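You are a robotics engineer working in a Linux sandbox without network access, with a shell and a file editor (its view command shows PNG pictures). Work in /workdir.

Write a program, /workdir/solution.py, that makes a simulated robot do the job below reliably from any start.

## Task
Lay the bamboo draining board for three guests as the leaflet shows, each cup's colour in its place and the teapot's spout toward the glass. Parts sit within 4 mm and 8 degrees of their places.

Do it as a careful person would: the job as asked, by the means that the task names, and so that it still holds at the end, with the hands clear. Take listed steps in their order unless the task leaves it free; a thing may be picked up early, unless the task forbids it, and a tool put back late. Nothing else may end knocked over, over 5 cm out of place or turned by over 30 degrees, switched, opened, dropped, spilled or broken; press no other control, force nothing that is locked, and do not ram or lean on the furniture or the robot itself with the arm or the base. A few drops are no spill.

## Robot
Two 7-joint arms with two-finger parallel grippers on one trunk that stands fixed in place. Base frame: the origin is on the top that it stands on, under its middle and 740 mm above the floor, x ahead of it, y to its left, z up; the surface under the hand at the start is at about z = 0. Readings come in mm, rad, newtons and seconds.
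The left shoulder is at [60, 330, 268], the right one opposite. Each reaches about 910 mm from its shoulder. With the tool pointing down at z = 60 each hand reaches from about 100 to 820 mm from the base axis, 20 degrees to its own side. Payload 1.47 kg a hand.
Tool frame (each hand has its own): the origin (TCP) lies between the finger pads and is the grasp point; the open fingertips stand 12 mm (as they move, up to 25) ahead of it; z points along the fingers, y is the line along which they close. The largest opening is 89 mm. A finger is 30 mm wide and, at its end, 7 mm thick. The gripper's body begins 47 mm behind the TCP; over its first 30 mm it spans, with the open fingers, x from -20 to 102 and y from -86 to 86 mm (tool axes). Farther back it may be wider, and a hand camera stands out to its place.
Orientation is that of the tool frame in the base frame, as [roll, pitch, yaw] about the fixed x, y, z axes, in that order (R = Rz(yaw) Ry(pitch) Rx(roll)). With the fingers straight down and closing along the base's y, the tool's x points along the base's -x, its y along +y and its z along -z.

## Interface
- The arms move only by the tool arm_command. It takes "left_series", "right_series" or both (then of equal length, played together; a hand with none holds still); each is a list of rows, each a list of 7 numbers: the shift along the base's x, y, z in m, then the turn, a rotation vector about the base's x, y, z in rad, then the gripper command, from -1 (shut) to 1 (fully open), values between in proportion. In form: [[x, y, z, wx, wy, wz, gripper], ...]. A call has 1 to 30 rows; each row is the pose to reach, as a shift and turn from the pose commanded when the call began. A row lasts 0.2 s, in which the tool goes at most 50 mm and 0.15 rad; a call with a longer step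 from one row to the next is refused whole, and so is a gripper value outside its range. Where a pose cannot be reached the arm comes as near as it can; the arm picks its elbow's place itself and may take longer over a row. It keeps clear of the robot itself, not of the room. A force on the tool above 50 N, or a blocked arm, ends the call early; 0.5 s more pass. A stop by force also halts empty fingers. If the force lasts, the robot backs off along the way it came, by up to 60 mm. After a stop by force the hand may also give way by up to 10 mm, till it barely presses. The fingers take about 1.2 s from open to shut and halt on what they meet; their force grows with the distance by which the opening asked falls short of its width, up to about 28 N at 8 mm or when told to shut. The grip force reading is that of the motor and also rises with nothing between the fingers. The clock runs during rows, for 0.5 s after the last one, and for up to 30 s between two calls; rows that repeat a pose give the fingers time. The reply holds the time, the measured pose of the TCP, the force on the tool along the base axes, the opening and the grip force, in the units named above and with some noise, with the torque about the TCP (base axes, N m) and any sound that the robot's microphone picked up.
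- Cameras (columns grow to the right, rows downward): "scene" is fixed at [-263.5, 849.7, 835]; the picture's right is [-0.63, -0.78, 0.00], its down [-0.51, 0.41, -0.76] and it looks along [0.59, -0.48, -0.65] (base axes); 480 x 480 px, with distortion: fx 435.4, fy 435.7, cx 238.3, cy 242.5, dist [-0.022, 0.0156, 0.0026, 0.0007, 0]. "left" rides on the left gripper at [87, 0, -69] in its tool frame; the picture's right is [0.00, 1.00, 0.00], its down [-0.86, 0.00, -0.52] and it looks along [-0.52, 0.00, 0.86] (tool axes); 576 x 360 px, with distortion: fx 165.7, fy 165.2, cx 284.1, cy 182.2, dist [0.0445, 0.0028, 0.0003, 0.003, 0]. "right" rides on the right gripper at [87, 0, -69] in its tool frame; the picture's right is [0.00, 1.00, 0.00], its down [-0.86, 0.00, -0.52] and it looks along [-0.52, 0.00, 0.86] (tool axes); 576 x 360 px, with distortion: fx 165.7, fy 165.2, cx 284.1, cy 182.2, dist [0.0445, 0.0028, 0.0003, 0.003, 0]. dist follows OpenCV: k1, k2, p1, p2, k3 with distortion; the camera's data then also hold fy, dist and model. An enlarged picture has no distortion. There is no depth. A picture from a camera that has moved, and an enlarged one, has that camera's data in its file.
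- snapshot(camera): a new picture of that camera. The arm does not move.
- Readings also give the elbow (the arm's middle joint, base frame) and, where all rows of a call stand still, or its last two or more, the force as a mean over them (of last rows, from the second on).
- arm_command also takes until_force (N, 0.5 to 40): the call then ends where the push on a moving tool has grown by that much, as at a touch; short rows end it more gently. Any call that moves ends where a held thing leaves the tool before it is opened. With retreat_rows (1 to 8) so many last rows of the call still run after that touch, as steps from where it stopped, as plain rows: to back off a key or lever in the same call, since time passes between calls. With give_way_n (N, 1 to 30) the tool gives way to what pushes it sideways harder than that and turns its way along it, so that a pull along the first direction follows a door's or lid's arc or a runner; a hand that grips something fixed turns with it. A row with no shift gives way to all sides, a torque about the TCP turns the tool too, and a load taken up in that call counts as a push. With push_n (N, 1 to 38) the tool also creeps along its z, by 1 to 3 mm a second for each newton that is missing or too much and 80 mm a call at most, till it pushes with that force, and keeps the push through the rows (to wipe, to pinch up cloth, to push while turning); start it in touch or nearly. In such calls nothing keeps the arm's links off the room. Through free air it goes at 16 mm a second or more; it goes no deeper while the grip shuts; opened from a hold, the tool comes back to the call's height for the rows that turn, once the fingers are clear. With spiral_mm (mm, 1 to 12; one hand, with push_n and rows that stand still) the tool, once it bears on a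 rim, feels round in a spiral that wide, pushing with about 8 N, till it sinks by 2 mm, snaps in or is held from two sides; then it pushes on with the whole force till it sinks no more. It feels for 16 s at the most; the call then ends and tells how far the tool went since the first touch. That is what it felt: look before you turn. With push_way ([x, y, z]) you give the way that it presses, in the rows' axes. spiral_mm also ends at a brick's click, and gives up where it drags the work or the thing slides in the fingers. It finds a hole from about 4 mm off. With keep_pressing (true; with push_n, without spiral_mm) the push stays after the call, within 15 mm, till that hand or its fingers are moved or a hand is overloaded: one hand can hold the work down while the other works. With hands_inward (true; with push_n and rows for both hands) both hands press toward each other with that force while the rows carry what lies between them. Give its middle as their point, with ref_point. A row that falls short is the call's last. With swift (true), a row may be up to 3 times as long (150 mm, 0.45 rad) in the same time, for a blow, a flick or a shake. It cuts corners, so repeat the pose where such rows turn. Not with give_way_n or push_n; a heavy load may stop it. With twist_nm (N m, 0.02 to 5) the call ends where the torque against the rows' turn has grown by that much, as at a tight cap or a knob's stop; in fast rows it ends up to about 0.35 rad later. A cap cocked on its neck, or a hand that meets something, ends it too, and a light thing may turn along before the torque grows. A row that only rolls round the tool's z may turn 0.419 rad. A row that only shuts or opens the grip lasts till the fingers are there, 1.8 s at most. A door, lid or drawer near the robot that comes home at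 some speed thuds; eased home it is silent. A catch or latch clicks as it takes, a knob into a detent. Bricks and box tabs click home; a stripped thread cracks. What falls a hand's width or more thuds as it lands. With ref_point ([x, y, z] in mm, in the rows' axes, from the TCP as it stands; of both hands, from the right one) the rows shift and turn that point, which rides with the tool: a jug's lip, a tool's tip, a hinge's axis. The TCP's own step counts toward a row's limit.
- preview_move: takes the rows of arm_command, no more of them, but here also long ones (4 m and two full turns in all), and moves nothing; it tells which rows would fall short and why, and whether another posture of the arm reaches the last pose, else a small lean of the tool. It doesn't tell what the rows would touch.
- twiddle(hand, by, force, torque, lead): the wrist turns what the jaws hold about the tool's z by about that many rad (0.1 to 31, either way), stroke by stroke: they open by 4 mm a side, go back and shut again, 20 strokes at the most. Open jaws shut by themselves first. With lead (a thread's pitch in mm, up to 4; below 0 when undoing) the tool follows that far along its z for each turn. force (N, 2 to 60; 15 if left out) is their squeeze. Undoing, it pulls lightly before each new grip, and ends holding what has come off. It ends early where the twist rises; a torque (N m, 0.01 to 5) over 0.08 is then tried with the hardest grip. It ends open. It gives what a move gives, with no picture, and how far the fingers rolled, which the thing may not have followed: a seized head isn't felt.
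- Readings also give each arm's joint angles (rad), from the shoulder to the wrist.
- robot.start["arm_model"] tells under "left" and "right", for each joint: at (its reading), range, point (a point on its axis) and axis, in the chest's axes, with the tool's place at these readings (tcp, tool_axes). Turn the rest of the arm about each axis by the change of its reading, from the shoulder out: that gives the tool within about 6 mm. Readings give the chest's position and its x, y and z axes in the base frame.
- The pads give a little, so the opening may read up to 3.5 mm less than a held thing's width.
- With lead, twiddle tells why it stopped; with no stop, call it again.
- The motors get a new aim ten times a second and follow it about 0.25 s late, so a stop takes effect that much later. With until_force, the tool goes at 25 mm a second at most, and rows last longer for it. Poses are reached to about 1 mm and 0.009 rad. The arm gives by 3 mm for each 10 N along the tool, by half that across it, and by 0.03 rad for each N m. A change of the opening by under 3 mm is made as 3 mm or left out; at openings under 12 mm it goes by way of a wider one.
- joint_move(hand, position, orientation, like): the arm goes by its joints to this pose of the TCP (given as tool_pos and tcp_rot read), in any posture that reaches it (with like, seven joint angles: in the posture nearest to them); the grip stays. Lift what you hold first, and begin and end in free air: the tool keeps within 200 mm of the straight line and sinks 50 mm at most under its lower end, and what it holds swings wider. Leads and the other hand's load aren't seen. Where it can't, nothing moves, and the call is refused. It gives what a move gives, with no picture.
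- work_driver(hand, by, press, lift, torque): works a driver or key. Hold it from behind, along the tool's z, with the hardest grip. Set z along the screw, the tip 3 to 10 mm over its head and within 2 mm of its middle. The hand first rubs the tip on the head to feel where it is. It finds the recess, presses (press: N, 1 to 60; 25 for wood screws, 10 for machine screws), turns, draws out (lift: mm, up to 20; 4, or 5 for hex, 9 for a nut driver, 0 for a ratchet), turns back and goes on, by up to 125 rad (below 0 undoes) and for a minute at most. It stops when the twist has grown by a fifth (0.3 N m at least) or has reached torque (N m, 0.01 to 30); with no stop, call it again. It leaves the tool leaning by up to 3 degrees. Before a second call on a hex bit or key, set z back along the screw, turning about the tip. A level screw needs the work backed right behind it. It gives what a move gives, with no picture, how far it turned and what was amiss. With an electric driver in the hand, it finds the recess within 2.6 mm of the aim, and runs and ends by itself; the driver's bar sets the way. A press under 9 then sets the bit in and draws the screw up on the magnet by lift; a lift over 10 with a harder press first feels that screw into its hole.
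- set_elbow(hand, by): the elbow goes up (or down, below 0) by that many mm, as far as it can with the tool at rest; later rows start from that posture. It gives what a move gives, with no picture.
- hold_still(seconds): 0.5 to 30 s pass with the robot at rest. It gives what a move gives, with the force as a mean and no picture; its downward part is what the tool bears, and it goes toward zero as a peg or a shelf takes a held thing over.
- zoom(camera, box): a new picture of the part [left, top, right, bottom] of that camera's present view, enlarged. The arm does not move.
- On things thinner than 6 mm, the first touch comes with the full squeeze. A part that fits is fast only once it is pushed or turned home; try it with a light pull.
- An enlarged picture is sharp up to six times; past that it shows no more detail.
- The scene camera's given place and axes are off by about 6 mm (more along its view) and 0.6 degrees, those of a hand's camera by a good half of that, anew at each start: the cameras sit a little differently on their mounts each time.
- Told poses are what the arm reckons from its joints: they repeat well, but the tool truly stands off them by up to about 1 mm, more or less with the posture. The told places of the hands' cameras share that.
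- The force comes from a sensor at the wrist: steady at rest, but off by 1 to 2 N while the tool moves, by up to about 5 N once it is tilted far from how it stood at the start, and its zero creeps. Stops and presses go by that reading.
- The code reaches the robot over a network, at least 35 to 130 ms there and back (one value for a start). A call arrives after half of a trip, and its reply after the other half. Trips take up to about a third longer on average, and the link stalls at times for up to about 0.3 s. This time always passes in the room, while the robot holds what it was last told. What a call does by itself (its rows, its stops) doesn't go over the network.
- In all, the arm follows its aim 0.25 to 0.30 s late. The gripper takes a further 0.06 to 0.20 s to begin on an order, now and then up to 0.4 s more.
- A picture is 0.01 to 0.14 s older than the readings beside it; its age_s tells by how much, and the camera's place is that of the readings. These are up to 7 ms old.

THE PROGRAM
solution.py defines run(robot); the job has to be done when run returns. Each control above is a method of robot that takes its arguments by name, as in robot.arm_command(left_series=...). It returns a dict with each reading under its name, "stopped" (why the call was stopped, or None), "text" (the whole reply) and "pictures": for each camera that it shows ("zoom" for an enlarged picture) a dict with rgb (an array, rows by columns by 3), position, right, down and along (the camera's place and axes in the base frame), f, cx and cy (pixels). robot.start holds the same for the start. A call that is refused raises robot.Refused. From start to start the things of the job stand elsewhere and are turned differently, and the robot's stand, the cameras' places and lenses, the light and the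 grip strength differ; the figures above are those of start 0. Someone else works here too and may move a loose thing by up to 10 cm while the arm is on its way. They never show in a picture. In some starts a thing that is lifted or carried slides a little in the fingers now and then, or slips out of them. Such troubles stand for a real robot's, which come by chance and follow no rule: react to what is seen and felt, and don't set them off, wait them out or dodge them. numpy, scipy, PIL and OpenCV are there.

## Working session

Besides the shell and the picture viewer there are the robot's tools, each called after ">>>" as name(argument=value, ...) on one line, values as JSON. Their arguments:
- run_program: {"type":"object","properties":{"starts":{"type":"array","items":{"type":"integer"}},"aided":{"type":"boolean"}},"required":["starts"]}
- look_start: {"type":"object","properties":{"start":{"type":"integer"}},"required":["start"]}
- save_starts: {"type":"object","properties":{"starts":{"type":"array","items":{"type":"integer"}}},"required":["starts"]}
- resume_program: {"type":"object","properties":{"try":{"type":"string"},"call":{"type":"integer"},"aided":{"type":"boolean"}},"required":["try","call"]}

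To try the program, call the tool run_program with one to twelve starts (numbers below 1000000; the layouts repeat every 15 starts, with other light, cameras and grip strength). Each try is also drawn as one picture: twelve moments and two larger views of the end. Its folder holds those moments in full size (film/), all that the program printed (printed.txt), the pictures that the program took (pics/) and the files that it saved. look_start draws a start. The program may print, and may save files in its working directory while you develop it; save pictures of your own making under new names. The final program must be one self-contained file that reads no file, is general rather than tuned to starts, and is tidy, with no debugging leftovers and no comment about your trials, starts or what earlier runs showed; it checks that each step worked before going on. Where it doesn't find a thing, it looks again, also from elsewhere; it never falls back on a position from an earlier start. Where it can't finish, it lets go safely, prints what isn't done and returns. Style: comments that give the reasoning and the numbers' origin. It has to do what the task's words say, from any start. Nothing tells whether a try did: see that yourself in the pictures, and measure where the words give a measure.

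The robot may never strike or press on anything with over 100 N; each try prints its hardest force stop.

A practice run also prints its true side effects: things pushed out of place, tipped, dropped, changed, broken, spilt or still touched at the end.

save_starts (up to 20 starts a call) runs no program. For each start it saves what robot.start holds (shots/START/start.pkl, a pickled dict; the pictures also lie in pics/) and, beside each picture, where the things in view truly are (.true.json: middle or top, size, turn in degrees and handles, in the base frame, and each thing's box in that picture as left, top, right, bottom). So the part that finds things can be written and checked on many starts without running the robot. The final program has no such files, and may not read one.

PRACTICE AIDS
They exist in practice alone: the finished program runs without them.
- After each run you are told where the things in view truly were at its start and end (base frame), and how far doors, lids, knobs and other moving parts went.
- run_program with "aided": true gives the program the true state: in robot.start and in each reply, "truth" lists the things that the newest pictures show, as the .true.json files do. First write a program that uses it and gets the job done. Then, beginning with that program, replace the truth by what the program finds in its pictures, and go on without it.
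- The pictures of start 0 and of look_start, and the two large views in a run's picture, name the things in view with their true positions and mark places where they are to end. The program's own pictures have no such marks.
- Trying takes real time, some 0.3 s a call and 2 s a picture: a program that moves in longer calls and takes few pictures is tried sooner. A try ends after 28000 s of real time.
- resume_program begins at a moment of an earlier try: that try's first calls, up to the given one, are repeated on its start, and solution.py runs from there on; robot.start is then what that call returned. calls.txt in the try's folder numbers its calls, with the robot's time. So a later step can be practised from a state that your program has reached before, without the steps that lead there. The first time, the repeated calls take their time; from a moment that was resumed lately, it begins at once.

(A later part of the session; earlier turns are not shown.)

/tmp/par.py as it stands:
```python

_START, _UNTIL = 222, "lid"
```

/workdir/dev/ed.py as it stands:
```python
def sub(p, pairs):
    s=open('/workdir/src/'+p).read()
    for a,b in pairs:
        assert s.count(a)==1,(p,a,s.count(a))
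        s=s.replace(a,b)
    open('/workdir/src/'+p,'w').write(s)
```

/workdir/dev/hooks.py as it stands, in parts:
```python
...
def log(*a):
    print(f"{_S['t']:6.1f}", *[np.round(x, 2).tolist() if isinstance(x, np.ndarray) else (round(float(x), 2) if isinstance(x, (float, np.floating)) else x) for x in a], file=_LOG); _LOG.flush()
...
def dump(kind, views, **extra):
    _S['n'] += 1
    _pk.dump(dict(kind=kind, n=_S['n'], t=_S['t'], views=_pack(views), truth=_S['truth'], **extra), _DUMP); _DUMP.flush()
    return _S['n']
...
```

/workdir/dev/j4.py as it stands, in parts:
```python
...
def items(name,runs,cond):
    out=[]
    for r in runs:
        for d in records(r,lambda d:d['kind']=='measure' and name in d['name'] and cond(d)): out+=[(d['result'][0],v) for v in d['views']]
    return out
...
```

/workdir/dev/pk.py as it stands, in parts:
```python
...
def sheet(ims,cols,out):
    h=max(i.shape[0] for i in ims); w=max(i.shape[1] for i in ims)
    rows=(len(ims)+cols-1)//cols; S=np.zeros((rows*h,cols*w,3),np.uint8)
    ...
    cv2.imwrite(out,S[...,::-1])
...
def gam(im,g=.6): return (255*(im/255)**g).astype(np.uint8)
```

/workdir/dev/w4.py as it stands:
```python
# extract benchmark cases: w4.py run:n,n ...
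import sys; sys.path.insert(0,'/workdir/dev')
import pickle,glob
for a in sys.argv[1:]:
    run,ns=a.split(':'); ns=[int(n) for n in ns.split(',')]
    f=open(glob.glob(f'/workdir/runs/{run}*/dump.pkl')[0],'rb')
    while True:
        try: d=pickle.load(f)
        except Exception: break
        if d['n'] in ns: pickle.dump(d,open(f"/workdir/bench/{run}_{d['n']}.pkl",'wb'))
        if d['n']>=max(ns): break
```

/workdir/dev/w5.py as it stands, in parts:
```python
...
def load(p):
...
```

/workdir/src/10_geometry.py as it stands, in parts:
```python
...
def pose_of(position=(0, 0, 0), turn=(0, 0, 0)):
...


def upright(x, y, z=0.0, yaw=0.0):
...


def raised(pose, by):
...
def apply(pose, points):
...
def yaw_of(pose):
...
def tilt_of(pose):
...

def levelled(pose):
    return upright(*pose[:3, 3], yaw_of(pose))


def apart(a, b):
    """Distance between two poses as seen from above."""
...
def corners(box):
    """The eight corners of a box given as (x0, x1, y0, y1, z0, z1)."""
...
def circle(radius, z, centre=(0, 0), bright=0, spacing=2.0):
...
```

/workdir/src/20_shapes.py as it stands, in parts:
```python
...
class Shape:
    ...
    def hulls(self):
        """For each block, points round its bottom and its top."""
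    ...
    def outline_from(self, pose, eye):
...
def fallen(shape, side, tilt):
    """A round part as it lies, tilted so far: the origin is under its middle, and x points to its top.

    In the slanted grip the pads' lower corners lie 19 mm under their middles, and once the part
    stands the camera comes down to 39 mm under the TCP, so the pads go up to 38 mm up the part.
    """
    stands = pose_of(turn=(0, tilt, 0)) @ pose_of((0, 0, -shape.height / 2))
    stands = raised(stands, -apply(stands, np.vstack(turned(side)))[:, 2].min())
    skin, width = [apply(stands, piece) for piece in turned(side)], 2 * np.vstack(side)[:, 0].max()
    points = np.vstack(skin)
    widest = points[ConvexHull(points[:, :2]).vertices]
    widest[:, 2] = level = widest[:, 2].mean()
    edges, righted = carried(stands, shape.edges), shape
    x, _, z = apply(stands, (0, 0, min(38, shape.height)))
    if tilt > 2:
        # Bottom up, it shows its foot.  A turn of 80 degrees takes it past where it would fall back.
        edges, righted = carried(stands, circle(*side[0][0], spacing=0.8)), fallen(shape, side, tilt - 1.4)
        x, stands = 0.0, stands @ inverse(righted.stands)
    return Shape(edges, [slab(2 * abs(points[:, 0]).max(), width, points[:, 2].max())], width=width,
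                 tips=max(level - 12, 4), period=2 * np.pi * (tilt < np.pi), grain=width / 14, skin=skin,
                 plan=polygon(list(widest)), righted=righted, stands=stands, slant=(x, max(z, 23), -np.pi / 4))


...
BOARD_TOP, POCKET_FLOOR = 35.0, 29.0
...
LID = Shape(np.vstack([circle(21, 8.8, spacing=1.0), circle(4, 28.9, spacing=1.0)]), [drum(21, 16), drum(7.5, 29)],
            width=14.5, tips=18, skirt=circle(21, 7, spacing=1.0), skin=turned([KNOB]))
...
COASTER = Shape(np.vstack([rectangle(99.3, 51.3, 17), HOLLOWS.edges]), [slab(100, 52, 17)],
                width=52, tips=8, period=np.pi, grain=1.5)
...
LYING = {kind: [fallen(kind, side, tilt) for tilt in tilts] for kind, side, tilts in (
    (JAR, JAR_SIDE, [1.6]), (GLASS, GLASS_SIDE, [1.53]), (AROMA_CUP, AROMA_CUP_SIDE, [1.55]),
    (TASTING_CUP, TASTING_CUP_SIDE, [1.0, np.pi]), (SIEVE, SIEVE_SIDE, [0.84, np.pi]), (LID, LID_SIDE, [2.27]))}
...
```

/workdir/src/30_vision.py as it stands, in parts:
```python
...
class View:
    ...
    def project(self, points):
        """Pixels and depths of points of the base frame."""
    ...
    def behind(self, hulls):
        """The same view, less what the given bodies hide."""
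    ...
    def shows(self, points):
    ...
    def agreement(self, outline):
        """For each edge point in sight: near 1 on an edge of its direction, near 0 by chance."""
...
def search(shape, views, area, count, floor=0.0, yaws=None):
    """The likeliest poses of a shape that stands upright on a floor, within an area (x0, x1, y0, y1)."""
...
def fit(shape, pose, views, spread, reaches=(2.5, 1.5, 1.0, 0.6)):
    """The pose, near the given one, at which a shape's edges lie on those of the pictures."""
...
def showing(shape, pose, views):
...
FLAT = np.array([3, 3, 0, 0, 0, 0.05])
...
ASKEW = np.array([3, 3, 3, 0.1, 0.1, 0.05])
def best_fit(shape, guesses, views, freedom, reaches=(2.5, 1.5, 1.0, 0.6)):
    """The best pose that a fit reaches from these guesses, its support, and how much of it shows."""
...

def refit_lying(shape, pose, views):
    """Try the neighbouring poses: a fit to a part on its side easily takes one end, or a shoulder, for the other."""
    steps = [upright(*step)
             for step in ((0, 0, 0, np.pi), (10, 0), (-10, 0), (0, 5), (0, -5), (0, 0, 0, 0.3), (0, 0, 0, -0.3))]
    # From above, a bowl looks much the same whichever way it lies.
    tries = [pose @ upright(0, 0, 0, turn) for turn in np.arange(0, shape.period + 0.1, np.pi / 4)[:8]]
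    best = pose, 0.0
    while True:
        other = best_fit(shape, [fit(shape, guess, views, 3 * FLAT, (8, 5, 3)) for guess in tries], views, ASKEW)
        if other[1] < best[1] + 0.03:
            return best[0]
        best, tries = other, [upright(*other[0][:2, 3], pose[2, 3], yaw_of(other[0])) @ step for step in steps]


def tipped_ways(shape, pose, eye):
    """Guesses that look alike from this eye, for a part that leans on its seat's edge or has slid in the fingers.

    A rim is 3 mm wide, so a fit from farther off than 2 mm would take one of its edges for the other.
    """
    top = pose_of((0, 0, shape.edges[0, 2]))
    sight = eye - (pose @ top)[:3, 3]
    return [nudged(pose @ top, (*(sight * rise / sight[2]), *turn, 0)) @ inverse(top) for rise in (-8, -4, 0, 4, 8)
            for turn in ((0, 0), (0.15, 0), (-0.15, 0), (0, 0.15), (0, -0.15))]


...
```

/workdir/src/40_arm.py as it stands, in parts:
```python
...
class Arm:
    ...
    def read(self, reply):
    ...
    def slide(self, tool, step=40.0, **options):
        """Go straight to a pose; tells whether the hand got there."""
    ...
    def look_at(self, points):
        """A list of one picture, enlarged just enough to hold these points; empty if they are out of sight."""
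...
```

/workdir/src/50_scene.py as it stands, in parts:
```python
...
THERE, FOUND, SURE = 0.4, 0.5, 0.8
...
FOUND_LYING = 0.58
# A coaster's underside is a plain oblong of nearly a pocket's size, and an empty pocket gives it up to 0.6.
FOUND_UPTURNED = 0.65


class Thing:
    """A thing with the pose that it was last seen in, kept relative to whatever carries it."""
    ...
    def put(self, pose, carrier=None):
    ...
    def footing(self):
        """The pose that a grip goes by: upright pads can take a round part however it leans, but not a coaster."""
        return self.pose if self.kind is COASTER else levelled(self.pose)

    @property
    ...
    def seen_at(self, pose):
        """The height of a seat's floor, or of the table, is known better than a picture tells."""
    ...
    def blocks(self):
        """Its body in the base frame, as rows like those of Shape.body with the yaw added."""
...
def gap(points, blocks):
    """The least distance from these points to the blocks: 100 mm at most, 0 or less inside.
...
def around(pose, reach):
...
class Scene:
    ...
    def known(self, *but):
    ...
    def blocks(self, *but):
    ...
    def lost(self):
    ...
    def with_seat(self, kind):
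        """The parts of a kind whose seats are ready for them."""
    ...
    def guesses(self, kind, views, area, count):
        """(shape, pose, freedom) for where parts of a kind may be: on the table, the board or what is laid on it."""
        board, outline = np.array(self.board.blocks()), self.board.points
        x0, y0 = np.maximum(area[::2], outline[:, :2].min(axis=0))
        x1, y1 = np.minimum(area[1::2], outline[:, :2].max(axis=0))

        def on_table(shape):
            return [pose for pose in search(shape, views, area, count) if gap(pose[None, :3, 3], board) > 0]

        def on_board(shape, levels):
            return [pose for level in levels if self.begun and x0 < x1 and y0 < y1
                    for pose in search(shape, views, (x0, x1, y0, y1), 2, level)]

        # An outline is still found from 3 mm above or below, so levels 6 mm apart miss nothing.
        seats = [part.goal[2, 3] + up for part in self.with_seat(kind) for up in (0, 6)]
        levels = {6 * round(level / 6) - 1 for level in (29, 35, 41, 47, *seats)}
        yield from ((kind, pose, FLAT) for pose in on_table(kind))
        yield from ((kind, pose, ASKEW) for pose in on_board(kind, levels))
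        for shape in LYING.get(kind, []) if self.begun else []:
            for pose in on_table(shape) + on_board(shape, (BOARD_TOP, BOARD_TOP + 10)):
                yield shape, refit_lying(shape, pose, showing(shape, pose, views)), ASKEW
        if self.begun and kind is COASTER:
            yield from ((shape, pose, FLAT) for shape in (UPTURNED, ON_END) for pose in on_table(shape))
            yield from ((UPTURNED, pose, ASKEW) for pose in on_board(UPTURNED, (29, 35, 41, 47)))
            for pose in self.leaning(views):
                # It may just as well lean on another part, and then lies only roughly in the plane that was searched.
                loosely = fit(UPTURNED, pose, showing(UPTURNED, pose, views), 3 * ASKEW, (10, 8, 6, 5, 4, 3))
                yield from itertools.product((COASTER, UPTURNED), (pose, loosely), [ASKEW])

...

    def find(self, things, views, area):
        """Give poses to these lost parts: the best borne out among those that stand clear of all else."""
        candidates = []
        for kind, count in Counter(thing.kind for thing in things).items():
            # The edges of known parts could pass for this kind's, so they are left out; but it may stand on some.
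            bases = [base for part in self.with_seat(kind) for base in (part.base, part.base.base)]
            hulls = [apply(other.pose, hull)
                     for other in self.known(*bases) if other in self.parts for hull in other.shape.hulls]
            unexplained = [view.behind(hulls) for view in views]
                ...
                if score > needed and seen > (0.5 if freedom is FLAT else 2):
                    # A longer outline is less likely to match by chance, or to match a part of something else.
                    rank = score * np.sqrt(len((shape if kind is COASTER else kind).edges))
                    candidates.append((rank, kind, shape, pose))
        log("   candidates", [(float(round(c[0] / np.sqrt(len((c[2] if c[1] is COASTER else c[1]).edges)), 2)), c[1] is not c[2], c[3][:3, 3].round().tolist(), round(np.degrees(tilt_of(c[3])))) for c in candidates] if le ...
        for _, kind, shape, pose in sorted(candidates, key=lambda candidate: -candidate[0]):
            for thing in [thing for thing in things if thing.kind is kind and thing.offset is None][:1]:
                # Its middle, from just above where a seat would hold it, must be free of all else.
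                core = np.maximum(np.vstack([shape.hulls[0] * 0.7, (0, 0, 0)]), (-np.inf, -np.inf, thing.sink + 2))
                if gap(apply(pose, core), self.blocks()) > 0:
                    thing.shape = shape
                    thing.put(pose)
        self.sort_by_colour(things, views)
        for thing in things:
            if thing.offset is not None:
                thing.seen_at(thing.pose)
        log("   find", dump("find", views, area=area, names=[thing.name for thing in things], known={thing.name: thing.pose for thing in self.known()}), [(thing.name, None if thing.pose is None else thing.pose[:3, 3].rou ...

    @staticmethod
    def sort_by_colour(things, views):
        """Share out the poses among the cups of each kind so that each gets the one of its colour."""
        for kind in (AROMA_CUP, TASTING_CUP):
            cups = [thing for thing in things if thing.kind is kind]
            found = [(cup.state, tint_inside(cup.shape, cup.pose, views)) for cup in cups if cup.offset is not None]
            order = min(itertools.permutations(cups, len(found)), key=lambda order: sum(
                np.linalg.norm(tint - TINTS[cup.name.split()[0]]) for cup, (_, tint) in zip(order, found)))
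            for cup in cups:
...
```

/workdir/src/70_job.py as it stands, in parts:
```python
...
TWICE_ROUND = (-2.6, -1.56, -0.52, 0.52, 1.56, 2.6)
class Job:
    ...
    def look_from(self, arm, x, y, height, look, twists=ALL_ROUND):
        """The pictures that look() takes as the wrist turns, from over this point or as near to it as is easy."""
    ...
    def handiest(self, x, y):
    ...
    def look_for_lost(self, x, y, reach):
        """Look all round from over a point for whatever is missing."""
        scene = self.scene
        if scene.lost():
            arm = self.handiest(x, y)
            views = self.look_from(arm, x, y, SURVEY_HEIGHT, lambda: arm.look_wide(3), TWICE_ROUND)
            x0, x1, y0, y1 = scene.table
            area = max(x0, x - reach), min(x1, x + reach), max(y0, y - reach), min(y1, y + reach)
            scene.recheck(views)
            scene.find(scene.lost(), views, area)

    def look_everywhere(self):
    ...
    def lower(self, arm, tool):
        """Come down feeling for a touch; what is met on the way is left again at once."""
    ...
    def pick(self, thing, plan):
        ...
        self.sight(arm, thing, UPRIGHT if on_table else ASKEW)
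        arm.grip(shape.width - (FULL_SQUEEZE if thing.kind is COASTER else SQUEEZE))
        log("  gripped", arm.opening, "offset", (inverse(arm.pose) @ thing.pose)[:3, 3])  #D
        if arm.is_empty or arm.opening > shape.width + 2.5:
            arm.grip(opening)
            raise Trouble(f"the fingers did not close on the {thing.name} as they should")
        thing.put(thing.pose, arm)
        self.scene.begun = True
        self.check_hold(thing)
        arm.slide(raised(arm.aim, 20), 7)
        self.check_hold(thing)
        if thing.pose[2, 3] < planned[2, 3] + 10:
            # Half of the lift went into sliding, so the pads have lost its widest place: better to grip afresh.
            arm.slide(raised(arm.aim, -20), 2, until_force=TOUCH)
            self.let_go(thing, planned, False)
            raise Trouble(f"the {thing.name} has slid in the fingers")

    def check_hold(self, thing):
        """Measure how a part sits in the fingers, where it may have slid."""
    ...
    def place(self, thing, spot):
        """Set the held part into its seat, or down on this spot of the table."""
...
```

View /tmp/m.png

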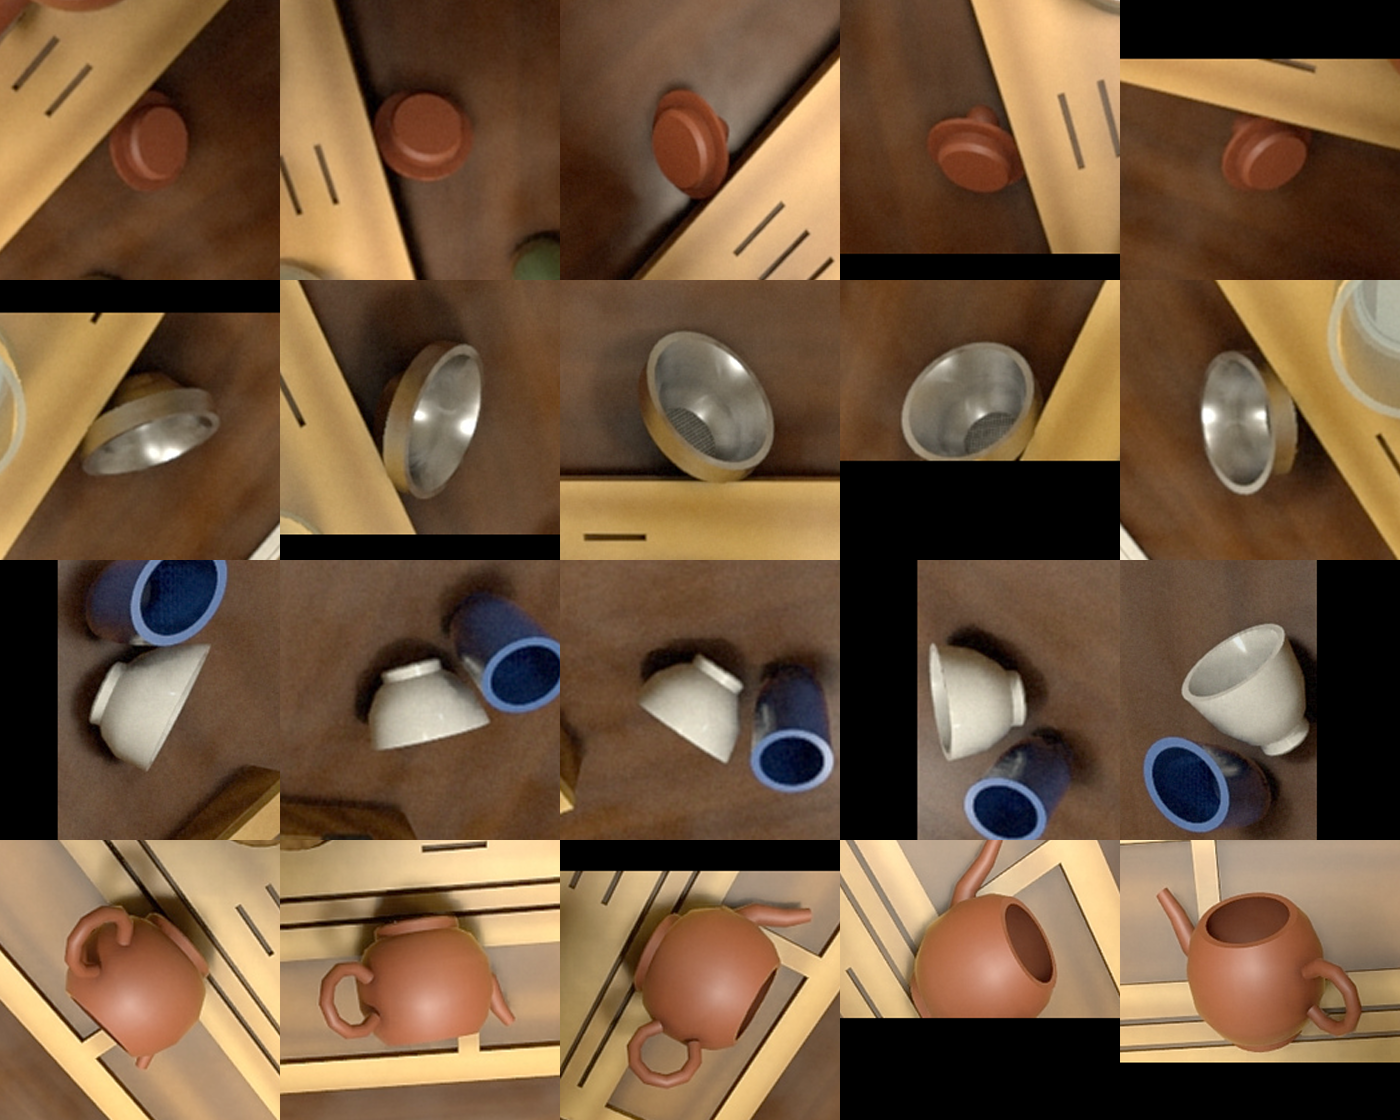

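```bash
cd /workdir; cat > /tmp/e2.py <<'EOF'
import sys,re; sys.path.insert(0,'dev')
from ed import sub
sub('20_shapes.py',[('circle(*side[0][0], spacing=0.8)','circle(*side[0][0], spacing=1.5)')])
s=open('src/30_vision.py').read()
a=s.index('def refit_lying'); b=s.index('def tipped_ways')
s=s[:a]+'''def refit_lying(shape, pose, views):
    """Try the neighbouring poses: a fit to a part on its side easily takes one end, or a shoulder, for the other."""
    steps = [upright(*step)
             for step in ((0, 0, 0, np.pi), (10, 0), (-10, 0), (0, 5), (0, -5), (0, 0, 0, 0.3), (0, 0, 0, -0.3))]
    if pose[2, 3] > 0:
        # On the board, either end or both may lie in a pocket, 6 mm lower.
        steps += [upright(0, 0, -6), pose_of((4, 0, -3), (0, -0.25, 0)), pose_of((-4, 0, -3), (0, 0.25, 0))]
    # From above, a bowl looks much the same whichever way it lies.
    tries = [pose @ upright(0, 0, 0, turn) for turn in np.arange(0, shape.period + 0.1, np.pi / 4)[:8]]
    best = pose, 0.0
    while True:
        other = best_fit(shape, [fit(shape, guess, views, 3 * FLAT, (8, 5, 3)) for guess in tries], views, ASKEW)
        if other[1] < max(best[1] + 0.03, 0.2):
            return best[0]
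        best, tries = other, [upright(*other[0][:2, 3], pose[2, 3], yaw_of(other[0])) @ step for step in steps]


'''+s[b:]
open('src/30_vision.py','w').write(s)
sub('50_scene.py',[
('''        """(shape, pose, freedom) for where parts of a kind may be: on the table, the board or what is laid on it."""
''','''        """(shape, pose, freedom) for where parts of a kind may be: on the table, the board or what is laid on it."""
'''),
('''        def on_table(shape):
            return [pose for pose in search(shape, views, area, count) if gap(pose[None, :3, 3], board) > 0]
''','''        def on_table(shape, views=views):
            return [pose for pose in search(shape, views, area, count) if gap(pose[None, :3, 3], board) > 0]
'''),
('''            for pose in on_table(shape) + on_board(shape, (BOARD_TOP, BOARD_TOP + 10)):
                yield shape, refit_lying(shape, pose, showing(shape, pose, views)), ASKEW
''','''            # Bowls roll till they meet something, often the board's side, whose edges would then outweigh theirs.
            beside = [view.behind([outline[outline[:, 2] > BOARD_TOP / 2]]) for view in views]
            for poses, seen_in in ((on_table(shape, beside), beside), (on_board(shape, (35, 45)), views)):
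                for pose in poses:
                    yield shape, refit_lying(shape, pose, showing(shape, pose, seen_in)), ASKEW
'''),
('''core = np.maximum(np.vstack([shape.hulls[0] * 0.7, (0, 0, 0)]), (-np.inf, -np.inf, thing.sink + 2))''',
 '''core = np.vstack([shape.hulls[0] * (0.7 if shape is kind else 0.4), (0, 0, 0)])
                core = np.maximum(core, (-np.inf, -np.inf, thing.sink + 2))'''),
])
EOF
python3 /tmp/e2.py; time python3 dev/w5.py 033 024_start165 024_start172_162 029_start208
```

```text
024_start165_78    39s lid         t130 z 12 | 0 err [1, 1, 1] tilt 0       | true up:0.24 0:0.62           | false up:0.51 0:0.41
024_start172_162   30s sieve       t 49 z 20 | 0 err [-1, -1, 1] tilt 0     | true up:0.27 0:0.73 1:0.17    | false up:0.27 0:0.17 1:0.21
029_start208_19    35s lid         t130 z 13 | 0 err [1, 2, 0] tilt 0       | true up:0.20 0:0.69           | false up:0.55 0:0.51
029_start208_52    24s lid         t130 z 12 | 0 err [2, 1, 1] tilt 0       | true up:0.36 0:0.71           | false up:0.56 0:0.44
029_start208_6     26s tasting cup t 57 z 18 | 0 err [1, 0, 0] tilt 0       | true up:0.32 0:0.80 1:0.46    | false up:0.39 0:0.43 1:0.34
033_start222_13    24s lid         t115 z 45 | 0 err [-1, 2, 2] tilt 16     | true 0:0.58                   | false up:0.43 0:0.41
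033_start222_2     27s lid         t115 z 45 | NONE                         | true up:0.13 0:0.58           | false up:0.31 0:0.27
033_start222_3     18s lid         t115 z 45 | NONE                         | true 0:0.34                   | false up:0.48 0:0.38
real	1m58.288s
user	3m41.719s
sys	0m1.582s
```

```bash
cd /workdir; cat > /tmp/e3.py <<'EOF'
import sys,re; sys.path.insert(0,'dev')
from ed import sub
s=open('src/50_scene.py').read()
a=s.index('    def find(self'); b=s.index('    @staticmethod')
s=s[:a]+'''    def candidates(self, kind, views, area, count):
        """(rank, kind, shape, pose, whether it is beyond doubt) for whatever looks like a part of this kind."""
        # The edges of known parts could pass for this kind's, so they are left out; but it may stand on some.
        bases = [base for part in self.with_seat(kind) for base in (part.base, part.base.base)]
        hulls = [apply(other.pose, hull)
                 for other in self.known(*bases) if other in self.parts for hull in other.shape.hulls]
        views = [view.behind(hulls) for view in views]
        for shape, pose, freedom in self.guesses(kind, views, area, count):
            pose, score, seen = best_fit(shape, [pose], showing(shape, pose, views), freedom)
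            needed = FOUND if shape is kind else FOUND_UPTURNED if kind is COASTER else FOUND_LYING
            if score > THERE: log("   candidate", shape is not kind, pose[:3, 3].round(), round(np.degrees(tilt_of(pose))), score, seen) if count < 7 and self.begun else None  #D
            # A fit that is free to rise and tip finds some match in any one picture, so it needs more than two.
            if score > needed - DOUBT and seen > (0.5 if freedom is FLAT else 2):
                # A longer outline is less likely to match by chance, or to match a part of something else.
                rank = score * np.sqrt(len((shape if kind is COASTER else kind).edges))
                yield rank, kind, shape, pose, score > needed

    def find(self, things, views, area):
        """Give poses to these lost parts: the best borne out among those that stand clear of all else.

        Tells the places that remain in doubt, the likeliest first.
        """
        candidates = [candidate for kind, count in Counter(thing.kind for thing in things).items()
                      for candidate in self.candidates(kind, views, area, 3 + 2 * count)]
        doubts = []
        for _, kind, shape, pose, sure in sorted(candidates, key=lambda each: (each[4], each[0]), reverse=True):
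            for thing in [thing for thing in things if thing.kind is kind and thing.offset is None][:1]:
                # Its middle, from just above where a seat would hold it, must be free of all else.
                core = np.vstack([shape.hulls[0] * (0.7 if shape is kind else 0.4), (0, 0, 0)])
                if gap(apply(pose, np.maximum(core, (-np.inf, -np.inf, thing.sink + 2))), self.blocks()) <= 0:
                    continue
                if sure:
                    thing.shape = shape
                    thing.put(pose)
                elif all(apart(pose, other) > 30 for other in doubts):
                    doubts.append(pose)
        self.sort_by_colour(things, views)
        for thing in things:
            if thing.offset is not None:
                thing.seen_at(thing.pose)
        log("   find", dump("find", views, area=area, names=[thing.name for thing in things], known={thing.name: thing.pose for thing in self.known()}), [(thing.name, None if thing.pose is None else thing.pose[:3, 3].round().tolist()) for thing in things], "doubts", [pose[:3, 3].round().tolist() for pose in doubts])  #D
        return doubts

'''+s[b:]
open('src/50_scene.py','w').write(s)
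sub('50_scene.py',[
('''FOUND_UPTURNED = 0.65
''','''FOUND_UPTURNED = 0.65
# A part on wood of its own brightness falls short of these by up to so much, until it is seen from close by.
DOUBT = 0.2
'''),
('''        return self.pose if self.kind is COASTER else levelled(self.pose)
''','''        if self.kind is COASTER:
            return self.pose
        x, y, z = self.pose[:3, 3]
        # A fallen part is held so low down that the fingertips can't follow it into a pocket.
        floor = BOARD_TOP if self.has_fallen and z > BOARD_TOP / 2 else 0.0
        return upright(x, y, max(z, floor), yaw_of(self.pose))
'''),
])
sub('10_geometry.py',[('''def levelled(pose):
    return upright(*pose[:3, 3], yaw_of(pose))


''','')])
sub('70_job.py',[
('''            scene.find(scene.lost(), views, area)
''','''            for doubt in scene.find(scene.lost(), views, area)[:2]:
                self.look_closer(doubt)

    def look_closer(self, place):
        """Settle whether something that looks a little like a lost part is one."""
        if self.scene.lost():
            x, y, z = place[:3, 3]
            arm, box = self.handiest(x, y), corners((*around(place, 55), z, z + 50))
            views = self.look_from(arm, x, y, 170, lambda: arm.look_at(box), TWICE_ROUND)
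            self.scene.find(self.scene.lost(), views, around(place, 25))
'''),
('''        self.check_hold(thing)
        arm.slide(raised(arm.aim, 20), 7)
        self.check_hold(thing)
        if thing.pose[2, 3] < planned[2, 3] + 10:
''','''        self.check_hold(thing)
        before = thing.pose
        arm.slide(raised(arm.aim, 20), 7)
        self.check_hold(thing)
        if thing.pose[2, 3] < before[2, 3] + 10:
'''),
])
EOF
python3 /tmp/e3.py; grep -n levelled src/*.py; ./build.sh "dev/x15.py /tmp/par.py"
```

```text
(no output)
```

>>> resume_program(try="031_start222", call=430, aided=true)

```text
start 222: the program ran to its end; ended at 1241 s after 561 calls; force stops 0; side effects: none; picture: runs/034_start222/film.png
truly, at the start (base frame, mm): bamboo draining board middle [380.0, 271.0, 18.0], turned -95.0 degrees; oblong coaster middle [477.0, 529.0, 9.0], turned 90.0 degrees; green aroma cup middle [165.0, 235.0, 25.0], turned 27.0 degrees; green tasting cup middle [141.0, -36.0, 16.0], turned 102.0 degrees; oblong coaster middle [370.0, 587.0, 9.0], turned 89.0 degrees; white aroma cup middle [413.0, 1.0, 25.0], turned -26.0 degrees; white tasting cup middle [521.0, -51.0, 16.0], turned -107.0 degrees; oblong coaster middle [277.0, 757.0, 9.0], turned 15.0 degrees; blue aroma cup middle [228.0, -160.0, 25.0], turned 105.0 degrees; blue tasting cup middle [284.0, -66.0, 16.0], turned 73.0 degrees; stone pot rest middle [287.0, 631.0, 9.0], turned 54.0 degrees; small clay teapot middle [77.0, 540.0, 25.0], turned 63.0 degrees; small clay lid middle [600.0, 586.0, 15.0], turned 37.0 degrees; glass sharing cup middle [436.0, -97.0, 33.0], turned -167.0 degrees; steel leaf sieve middle [418.0, -235.0, 13.0], turned -119.0 degrees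; black leaf jar middle [197.0, 69.0, 37.0], turned 164.0 degrees
truly, at the end (base frame, mm): bamboo draining board middle [380.0, 271.0, 18.0], turned -95.0 degrees; oblong coaster middle [477.0, 529.0, 9.0], turned 90.0 degrees; green aroma cup middle [165.0, 235.0, 25.0], turned 27.0 degrees; green tasting cup middle [141.0, -36.0, 16.0], turned 102.0 degrees; oblong coaster middle [370.0, 587.0, 9.0], turned 89.0 degrees; white aroma cup middle [413.0, 1.0, 25.0], turned -26.0 degrees; white tasting cup middle [521.0, -51.0, 16.0], turned -107.0 degrees; oblong coaster middle [277.0, 757.0, 9.0], turned 15.0 degrees; blue aroma cup middle [228.0, -160.0, 25.0], turned 105.0 degrees; blue tasting cup middle [284.0, -66.0, 16.0], turned 73.0 degrees; stone pot rest middle [429.0, 267.0, 38.0], turned 15.0 degrees; small clay teapot middle [429.0, 267.0, 67.0], turned -94.0 degrees; small clay lid middle [430.0, 265.0, 100.0], turned 117.0 degrees; glass sharing cup middle [418.0, 149.0, 62.0], turned -142.0 degrees; steel leaf sieve middle [419.0, 149.0, 92.0], turned -84.0 degrees; black leaf jar middle [438.0, 385.0, 66.0], turned -126.0 degrees
Not done: green cups' coaster, white cups' coaster, blue cups' coaster, green aroma cup, white aroma cup, blue aroma cup, green tasting cup, white tasting cup, blue tasting cup
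```

```bash
cd /workdir; cut -c1-200 runs/034_start222/log.txt | grep -v "travel\|recheck\|board moved\|inspect" | tail -n +6 | grep -v "measure.*\(jar\|rest\|glass\|teapot\|sieve\)" | head -70
```

```text
 670.2    find 1 [('lid', None), ("green cups' coaster", [370.0, 587.0, -0.0]), ("white cups' coaster", [277.0, 757.0, -0.0]), ("blue cups' coaster", [477.0, 529.0, -0.0]), ('green aroma cup', [166.0,
 728.8    candidate True [337.0, 259.0, 34.0] 15 0.58 6.28
 728.8    find 2 [('lid', None)] doubts [[337.0, 259.0, 34.0]]
 777.1    find 3 [('lid', None)] doubts []
 804.1    candidate False [430.0, 266.0, 85.0] 4 0.46 6.7
 804.1    candidate False [431.0, 270.0, 89.0] 4 0.41 6.68
 804.1    find 4 [('lid', None)] doubts [[430.0, 266.0, 85.0]]
 852.3    find 5 [('lid', None)] doubts []
 880.3    candidate True [60.0, -255.0, -0.0] 0 0.55 1.0
 880.3    find 6 [('lid', None)] doubts [[429.0, 267.0, 84.0]]
 929.0    find 7 [('lid', None)] doubts []
 958.5    candidate False [430.0, 265.0, 82.0] 4 0.42 4.02
 958.5    candidate True [128.0, 353.0, 4.0] 2 0.42 3.66
 958.5    candidate True [337.0, 259.0, 34.0] 16 0.59 3.89
 958.5    find 8 [('lid', [337.0, 259.0, 34.0])] doubts []
 958.5 lid plan 2.85 right [650.65, 1.13, 62.96, 1.7, 0.0] [380.0, -106.49]
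1003.3    measure 10 lid moved [0.53, -1.1, 0.13] tilt 18.32 yaw -0.34 sup 0.7 seen 1.0 err [-0.8, 0.7, 4.8] ttilt 115
1008.5    measure 11 lid moved [-0.11, 0.2, 0.76] tilt 19.07 yaw -0.37 sup 0.67 seen 1.0 err [-1.2, 0.8, 5.5] ttilt 115
1013.8    measure 12 lid moved [-0.61, 0.65, -0.4] tilt 15.9 yaw -1.62 sup 0.74 seen 1.0 err [-1.1, 0.7, 5.3] ttilt 115
1017.9   gripped 41.3 offset [0.42, 0.41, 28.42]
1017.9    measure 13 lid moved [0.1, 0.26, -0.23] tilt 15.44 yaw 0.16 sup 0.76 seen 0.82 err [-0.9, -0.1, 4.1] ttilt 115
1017.9   hold 41.3 [0.41, 0.69, 28.65]
1021.0    measure 14 lid moved [0.19, 0.04, -0.37] tilt 15.12 yaw 0.25 sup 0.73 seen 0.81 err [-0.8, 0.6, 4.2] ttilt 115
1021.0   hold 41.3 [0.24, 0.79, 29.02]
1029.4    measure 15 lid moved [0.24, -0.65, 0.66] tilt 0.41 yaw 0.09 sup 0.82 seen 0.81 err [0.2, -0.7, 5.3] ttilt 130
1029.4   hold 41.3 [-0.02, 1.29, 28.24]
1029.4    measure 16 white aroma cup moved [0.13, 0.17, 0.0] tilt 0.0 yaw 0.0 sup 0.99 seen 0.82 err [-0.1, -0.2, 0.0] ttilt 0
1029.4    measure 17 blue tasting cup moved [-0.16, 0.22, 0.0] tilt 0.0 yaw 0.0 sup 0.96 seen 1.0 err [-0.3, -0.9, -0.5] ttilt 0
1033.1    measure 18 lid moved [-0.01, 0.32, 0.2] tilt 1.0 yaw -0.49 sup 0.77 seen 0.81 err [0.5, -1.0, 4.7] ttilt 130
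1033.1   hold 41.3 [0.3, 1.13, 28.12]
1036.2   over [0.44, -0.33, 2.25] tool err [-0.49, -0.18, 0.26]
1037.4   down [0.4, 0.37, 1.35] True
1040.2   left [0.4, 0.37, 0.0] home False
1040.2 lid plan 0.2 left [545.29, -0.95, 31.46, 2.0, -0.79] None
1057.1    measure 19 white aroma cup moved [-0.19, 1.25, 0.0] tilt 0.0 yaw 0.0 sup 0.99 seen 1.0 err [-0.4, 0.9, 0.0] ttilt 0
1057.1    measure 20 blue tasting cup moved [0.4, 1.42, -0.0] tilt 0.0 yaw 0.0 sup 0.72 seen 0.6 err [0.2, 0.3, -0.5] ttilt 0
1057.1    measure 21 lid moved [-0.7, 1.3, 0.0] tilt 0.0 yaw 1.56 sup 0.7 seen 1.0 err [0.4, 0.3, 4.6] ttilt 130
1061.2    measure 22 lid moved [0.11, -0.02, 0.28] tilt 0.0 yaw 0.24 sup 0.73 seen 1.0 err [0.5, 0.3, 4.9] ttilt 130
1063.8    measure 23 lid moved [-0.03, -0.04, 0.18] tilt 0.0 yaw -0.0 sup 0.72 seen 1.0 err [0.5, 0.2, 4.8] ttilt 130
1065.9   gripped 41.3 offset [-16.74, -0.26, 28.25]
1074.7    measure 24 lid moved [-2.08, 0.89, -0.41] tilt 2.79 yaw -0.56 sup 0.72 seen 0.58 err [-1.2, 0.3, -4.5] ttilt 50
1074.7   hold 41.3 [2.54, -1.16, 38.17]
1074.7    measure 26 green tasting cup moved [-1.3, 0.81, 0.0] tilt 0.0 yaw 0.0 sup 0.98 seen 1.0 err [-1.3, -0.5, -0.5] ttilt 0
1080.3    measure 27 lid moved [-0.3, -0.19, -0.07] tilt 0.87 yaw -0.35 sup 0.81 seen 0.44 err [-1.5, 1.1, -4.4] ttilt 53
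1080.3   hold 41.3 [2.32, -0.97, 38.4]
1081.3   over [-0.36, 0.0, 1.36] tool err [0.31, -0.03, -0.61]
1082.8   down [-0.36, 0.2, -0.84] True
1085.5   left [-0.36, 0.2, 0.0] home False
1117.9    candidate False [216.0, 42.0, 0.0] 0 0.93 6.57
1117.9    candidate False [228.0, -141.0, 0.0] 0 0.45 3.91
1117.9    candidate False [284.0, -47.0, -0.0] 0 0.5 2.86
1117.9    candidate True [215.0, 42.0, -4.0] 2 0.46 6.28
1117.9    candidate True [222.0, -137.0, -6.0] 4 0.53 3.92
1117.9    find 28 [('lid', [216.0, 42.0, 0.0])] doubts []
1168.0 lid plan 0.0 left [327.52, -1.08, 43.39, 0.03, 0.0] None
1203.7    measure 36 green tasting cup moved [0.32, 1.77, 0.0] tilt 0.0 yaw 0.0 sup 0.96 seen 1.0 err [0.4, 0.5, -0.5] ttilt 0
1203.7    measure 37 lid moved [-0.57, 1.75, -0.0] tilt 0.0 yaw 0.0 sup 0.79 seen 1.0 err [0.1, 0.7, -0.5] ttilt 0
1207.1    measure 38 lid moved [0.02, 0.29, -0.29] tilt 0.0 yaw 0.0 sup 0.75 seen 0.96 err [0.1, 1.0, -0.8] ttilt 0
1209.0    measure 39 lid moved [-0.06, 0.25, 0.18] tilt 0.0 yaw 0.0 sup 0.75 seen 0.79 err [0.1, 1.2, -0.6] ttilt 0
1211.3   gripped 14.1 offset [0.03, -0.13, 43.0]
1211.3    measure 40 lid moved [0.09, 0.18, -0.19] tilt 0.61 yaw 0.0 sup 0.69 seen 0.73 err [-0.9, 1.6, -0.8] ttilt 0
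1211.3   hold 14.1 [-0.08, -0.29, 43.19]
1214.2    measure 41 lid moved [0.41, -0.49, -0.3] tilt 0.65 yaw 0.0 sup 0.67 seen 0.74 err [-0.3, 1.1, -0.1] ttilt 0
1214.2   hold 14.1 [0.55, -0.4, 43.49]
1219.8    measure 42 lid moved [-0.01, 0.19, -0.8] tilt 0.26 yaw 0.32 sup 0.71 seen 0.74 err [-1.1, 0.5, -0.2] ttilt 1
1219.8   hold 14.1 [0.54, -0.59, 44.29]
1226.4    measure 46 lid moved [0.4, 0.04, -0.13] tilt 0.18 yaw -0.0 sup 0.67 seen 0.75 err [-0.5, 1.3, -0.2] ttilt 1
1226.4   hold 14.1 [0.94, -0.66, 44.41]
1229.8   over [0.32, 0.01, 8.8] tool err [0.09, -0.23, -0.2]
1231.9   down [0.56, 0.82, 1.1] True
```

```bash
cd /workdir; python3 dev/w4.py 034_start222:2,3,4; python3 dev/w5.py 034; cat > dev/w7.py <<'EOF'
import sys; sys.path.insert(0,'/workdir/dev')
from w5 import *
d=load(f'/workdir/bench/{sys.argv[1]}.pkl'); t=[t for t in d['truth'] if d['names'][0] in t['name']][0]; c=np.array(t['centre'])
shape=LYING[LID][0]; V=d['views']; print(len(V),d['area'])
ims=[cv2.resize(gam(v.rgb,.8)*(0.6+0.4*v.free[...,None]),(400,250)).astype(np.uint8) for v in V[:6]]
for lev in (35,45):
    g=search(shape,V,d['area'],4,lev); print(lev,[(p[:3,3].round().tolist(),round(np.degrees(yaw_of(p)))) for p in g])
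p0=pickle.load(open('/tmp/lidpose.pkl','rb')); print(p0[:3,3],np.degrees(yaw_of(p0)))
p=upright(337,259,35,yaw_of(p0))@pose_of((4,0,-3),(0,-.25,0))
p,sc,seen=best_fit(shape,[fit(shape,p,V,3*FLAT,(8,5,3))],V,ASKEW); print(p[:3,3],np.degrees(tilt_of(p)),sc,seen)
sheet(ims,3,'/tmp/m.png')
EOF
python3 dev/w7.py 034_start222_3
```

```text
034_start222_2     35s lid         t115 z 45 | NONE                         | true up:0.13 0:0.58           | false up:0.30 0:0.23
034_start222_3      6s lid         t115 z 45 | NONE                         | true up:0.13 0:0.09           | false up:0.10
034_start222_4     28s lid         t115 z 45 | NONE                         | true 0:0.35                   | false up:0.48 0:0.08
6 (np.float64(311.7529295099087), np.float64(361.7529295099087), np.float64(233.6395212945577), np.float64(283.6395212945577))
35 [([327.0, 261.0, 35.0], 170)]
45 [([333.0, 246.0, 45.0], -113)]
[338.78917809 257.31420639  28.49025541] -21.99702375565965
[337.00035245 258.73676346  34.23759842] 15.563826618473101 0.5207051010329697 5.7894736842105265
```

View /tmp/m.png

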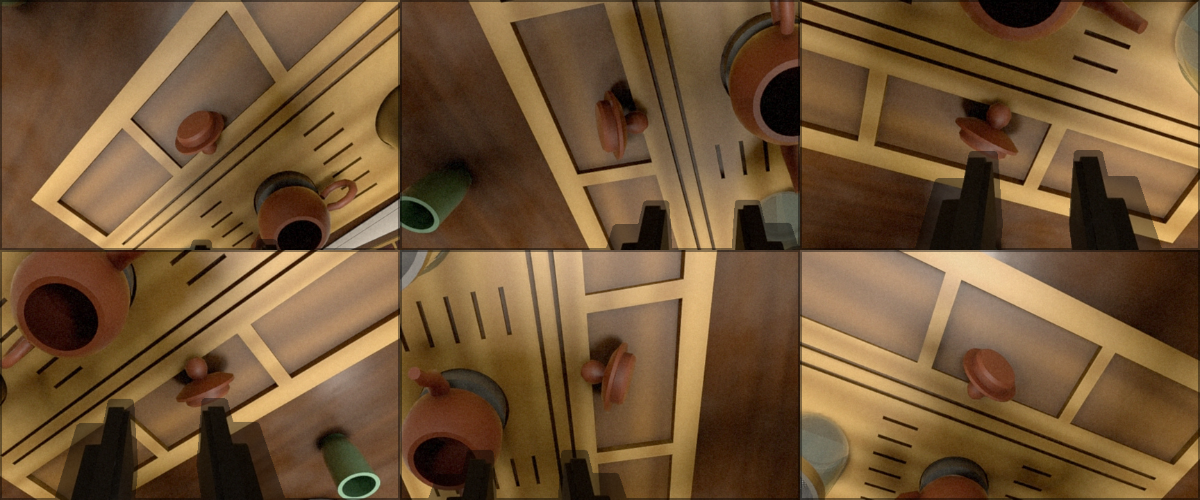

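```bash
cd /workdir; cat > dev/w8.py <<'EOF'
import sys; sys.path.insert(0,'/workdir/dev')
from w5 import *
shape=LYING[LID][0]; ims=[]
p0=pickle.load(open('/tmp/lidpose.pkl','rb'))
for case in ('034_start222_3','034_start222_2'):
    d=load(f'/workdir/bench/{case}.pkl')
    p=upright(337,259,35,yaw_of(p0))@pose_of((4,0,-3),(0,-.25,0)); V=showing(shape,p,d['views'])
    p,sc,seen=best_fit(shape,[fit(shape,p,V,3*FLAT,(8,5,3))],V,ASKEW); print(p[:3,3],np.degrees(tilt_of(p)),sc,seen,[round(v.faint,1) for v in V])
    k=0
    for v in V:
        o=shape.outline_from(p,v.eye)
        if v.shows(o[:,:3]).mean()<0.9 or k==4: continue
        k+=1; o=o[v.shows(o[:,:3])]; a=v.agreement(o)
        px,_=v.project(o[:,:3]); c=px.mean(0); r=np.abs(px-c).max()*1.25
        M=np.array([[200/r,0,200-c[0]*200/r],[0,200/r,200-c[1]*200/r]])
        im=cv2.warpAffine(gam(v.rgb,.8),M,(400,400),flags=cv2.INTER_CUBIC)
        for u,w in zip(px@M[:,:2].T+M[:,2],a): cv2.circle(im,tuple(np.round(u*16).astype(int)),24,(0,255,0) if w>.6 else (255,255,0) if w>.25 else (0,0,255),-1,cv2.LINE_AA,4)
        cv2.putText(im,'%.2f  %.1f px/mm'%(a.mean(),r/1.25/21),(5,18),0,.6,(255,255,255),1); ims.append(im)
sheet(ims,4,'/tmp/m.png')
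EOF
python3 dev/w8.py
```

```text
[337.00035245 258.73676346  34.23759842] 15.563826618473101 0.5207051010329697 5.7894736842105265 [np.float32(6.1), np.float32(5.4), np.float32(6.0), np.float32(6.3), np.float32(5.5), np.float32(5.9)]
[336.73670059 258.62305639  33.5042024 ] 14.93005079196284 0.5762218267848809 6.282926829268293 [np.float32(5.9), np.float32(6.9), np.float32(6.9), np.float32(7.0), np.float32(7.3), np.float32(7.3), np.float32(5.7)]
```

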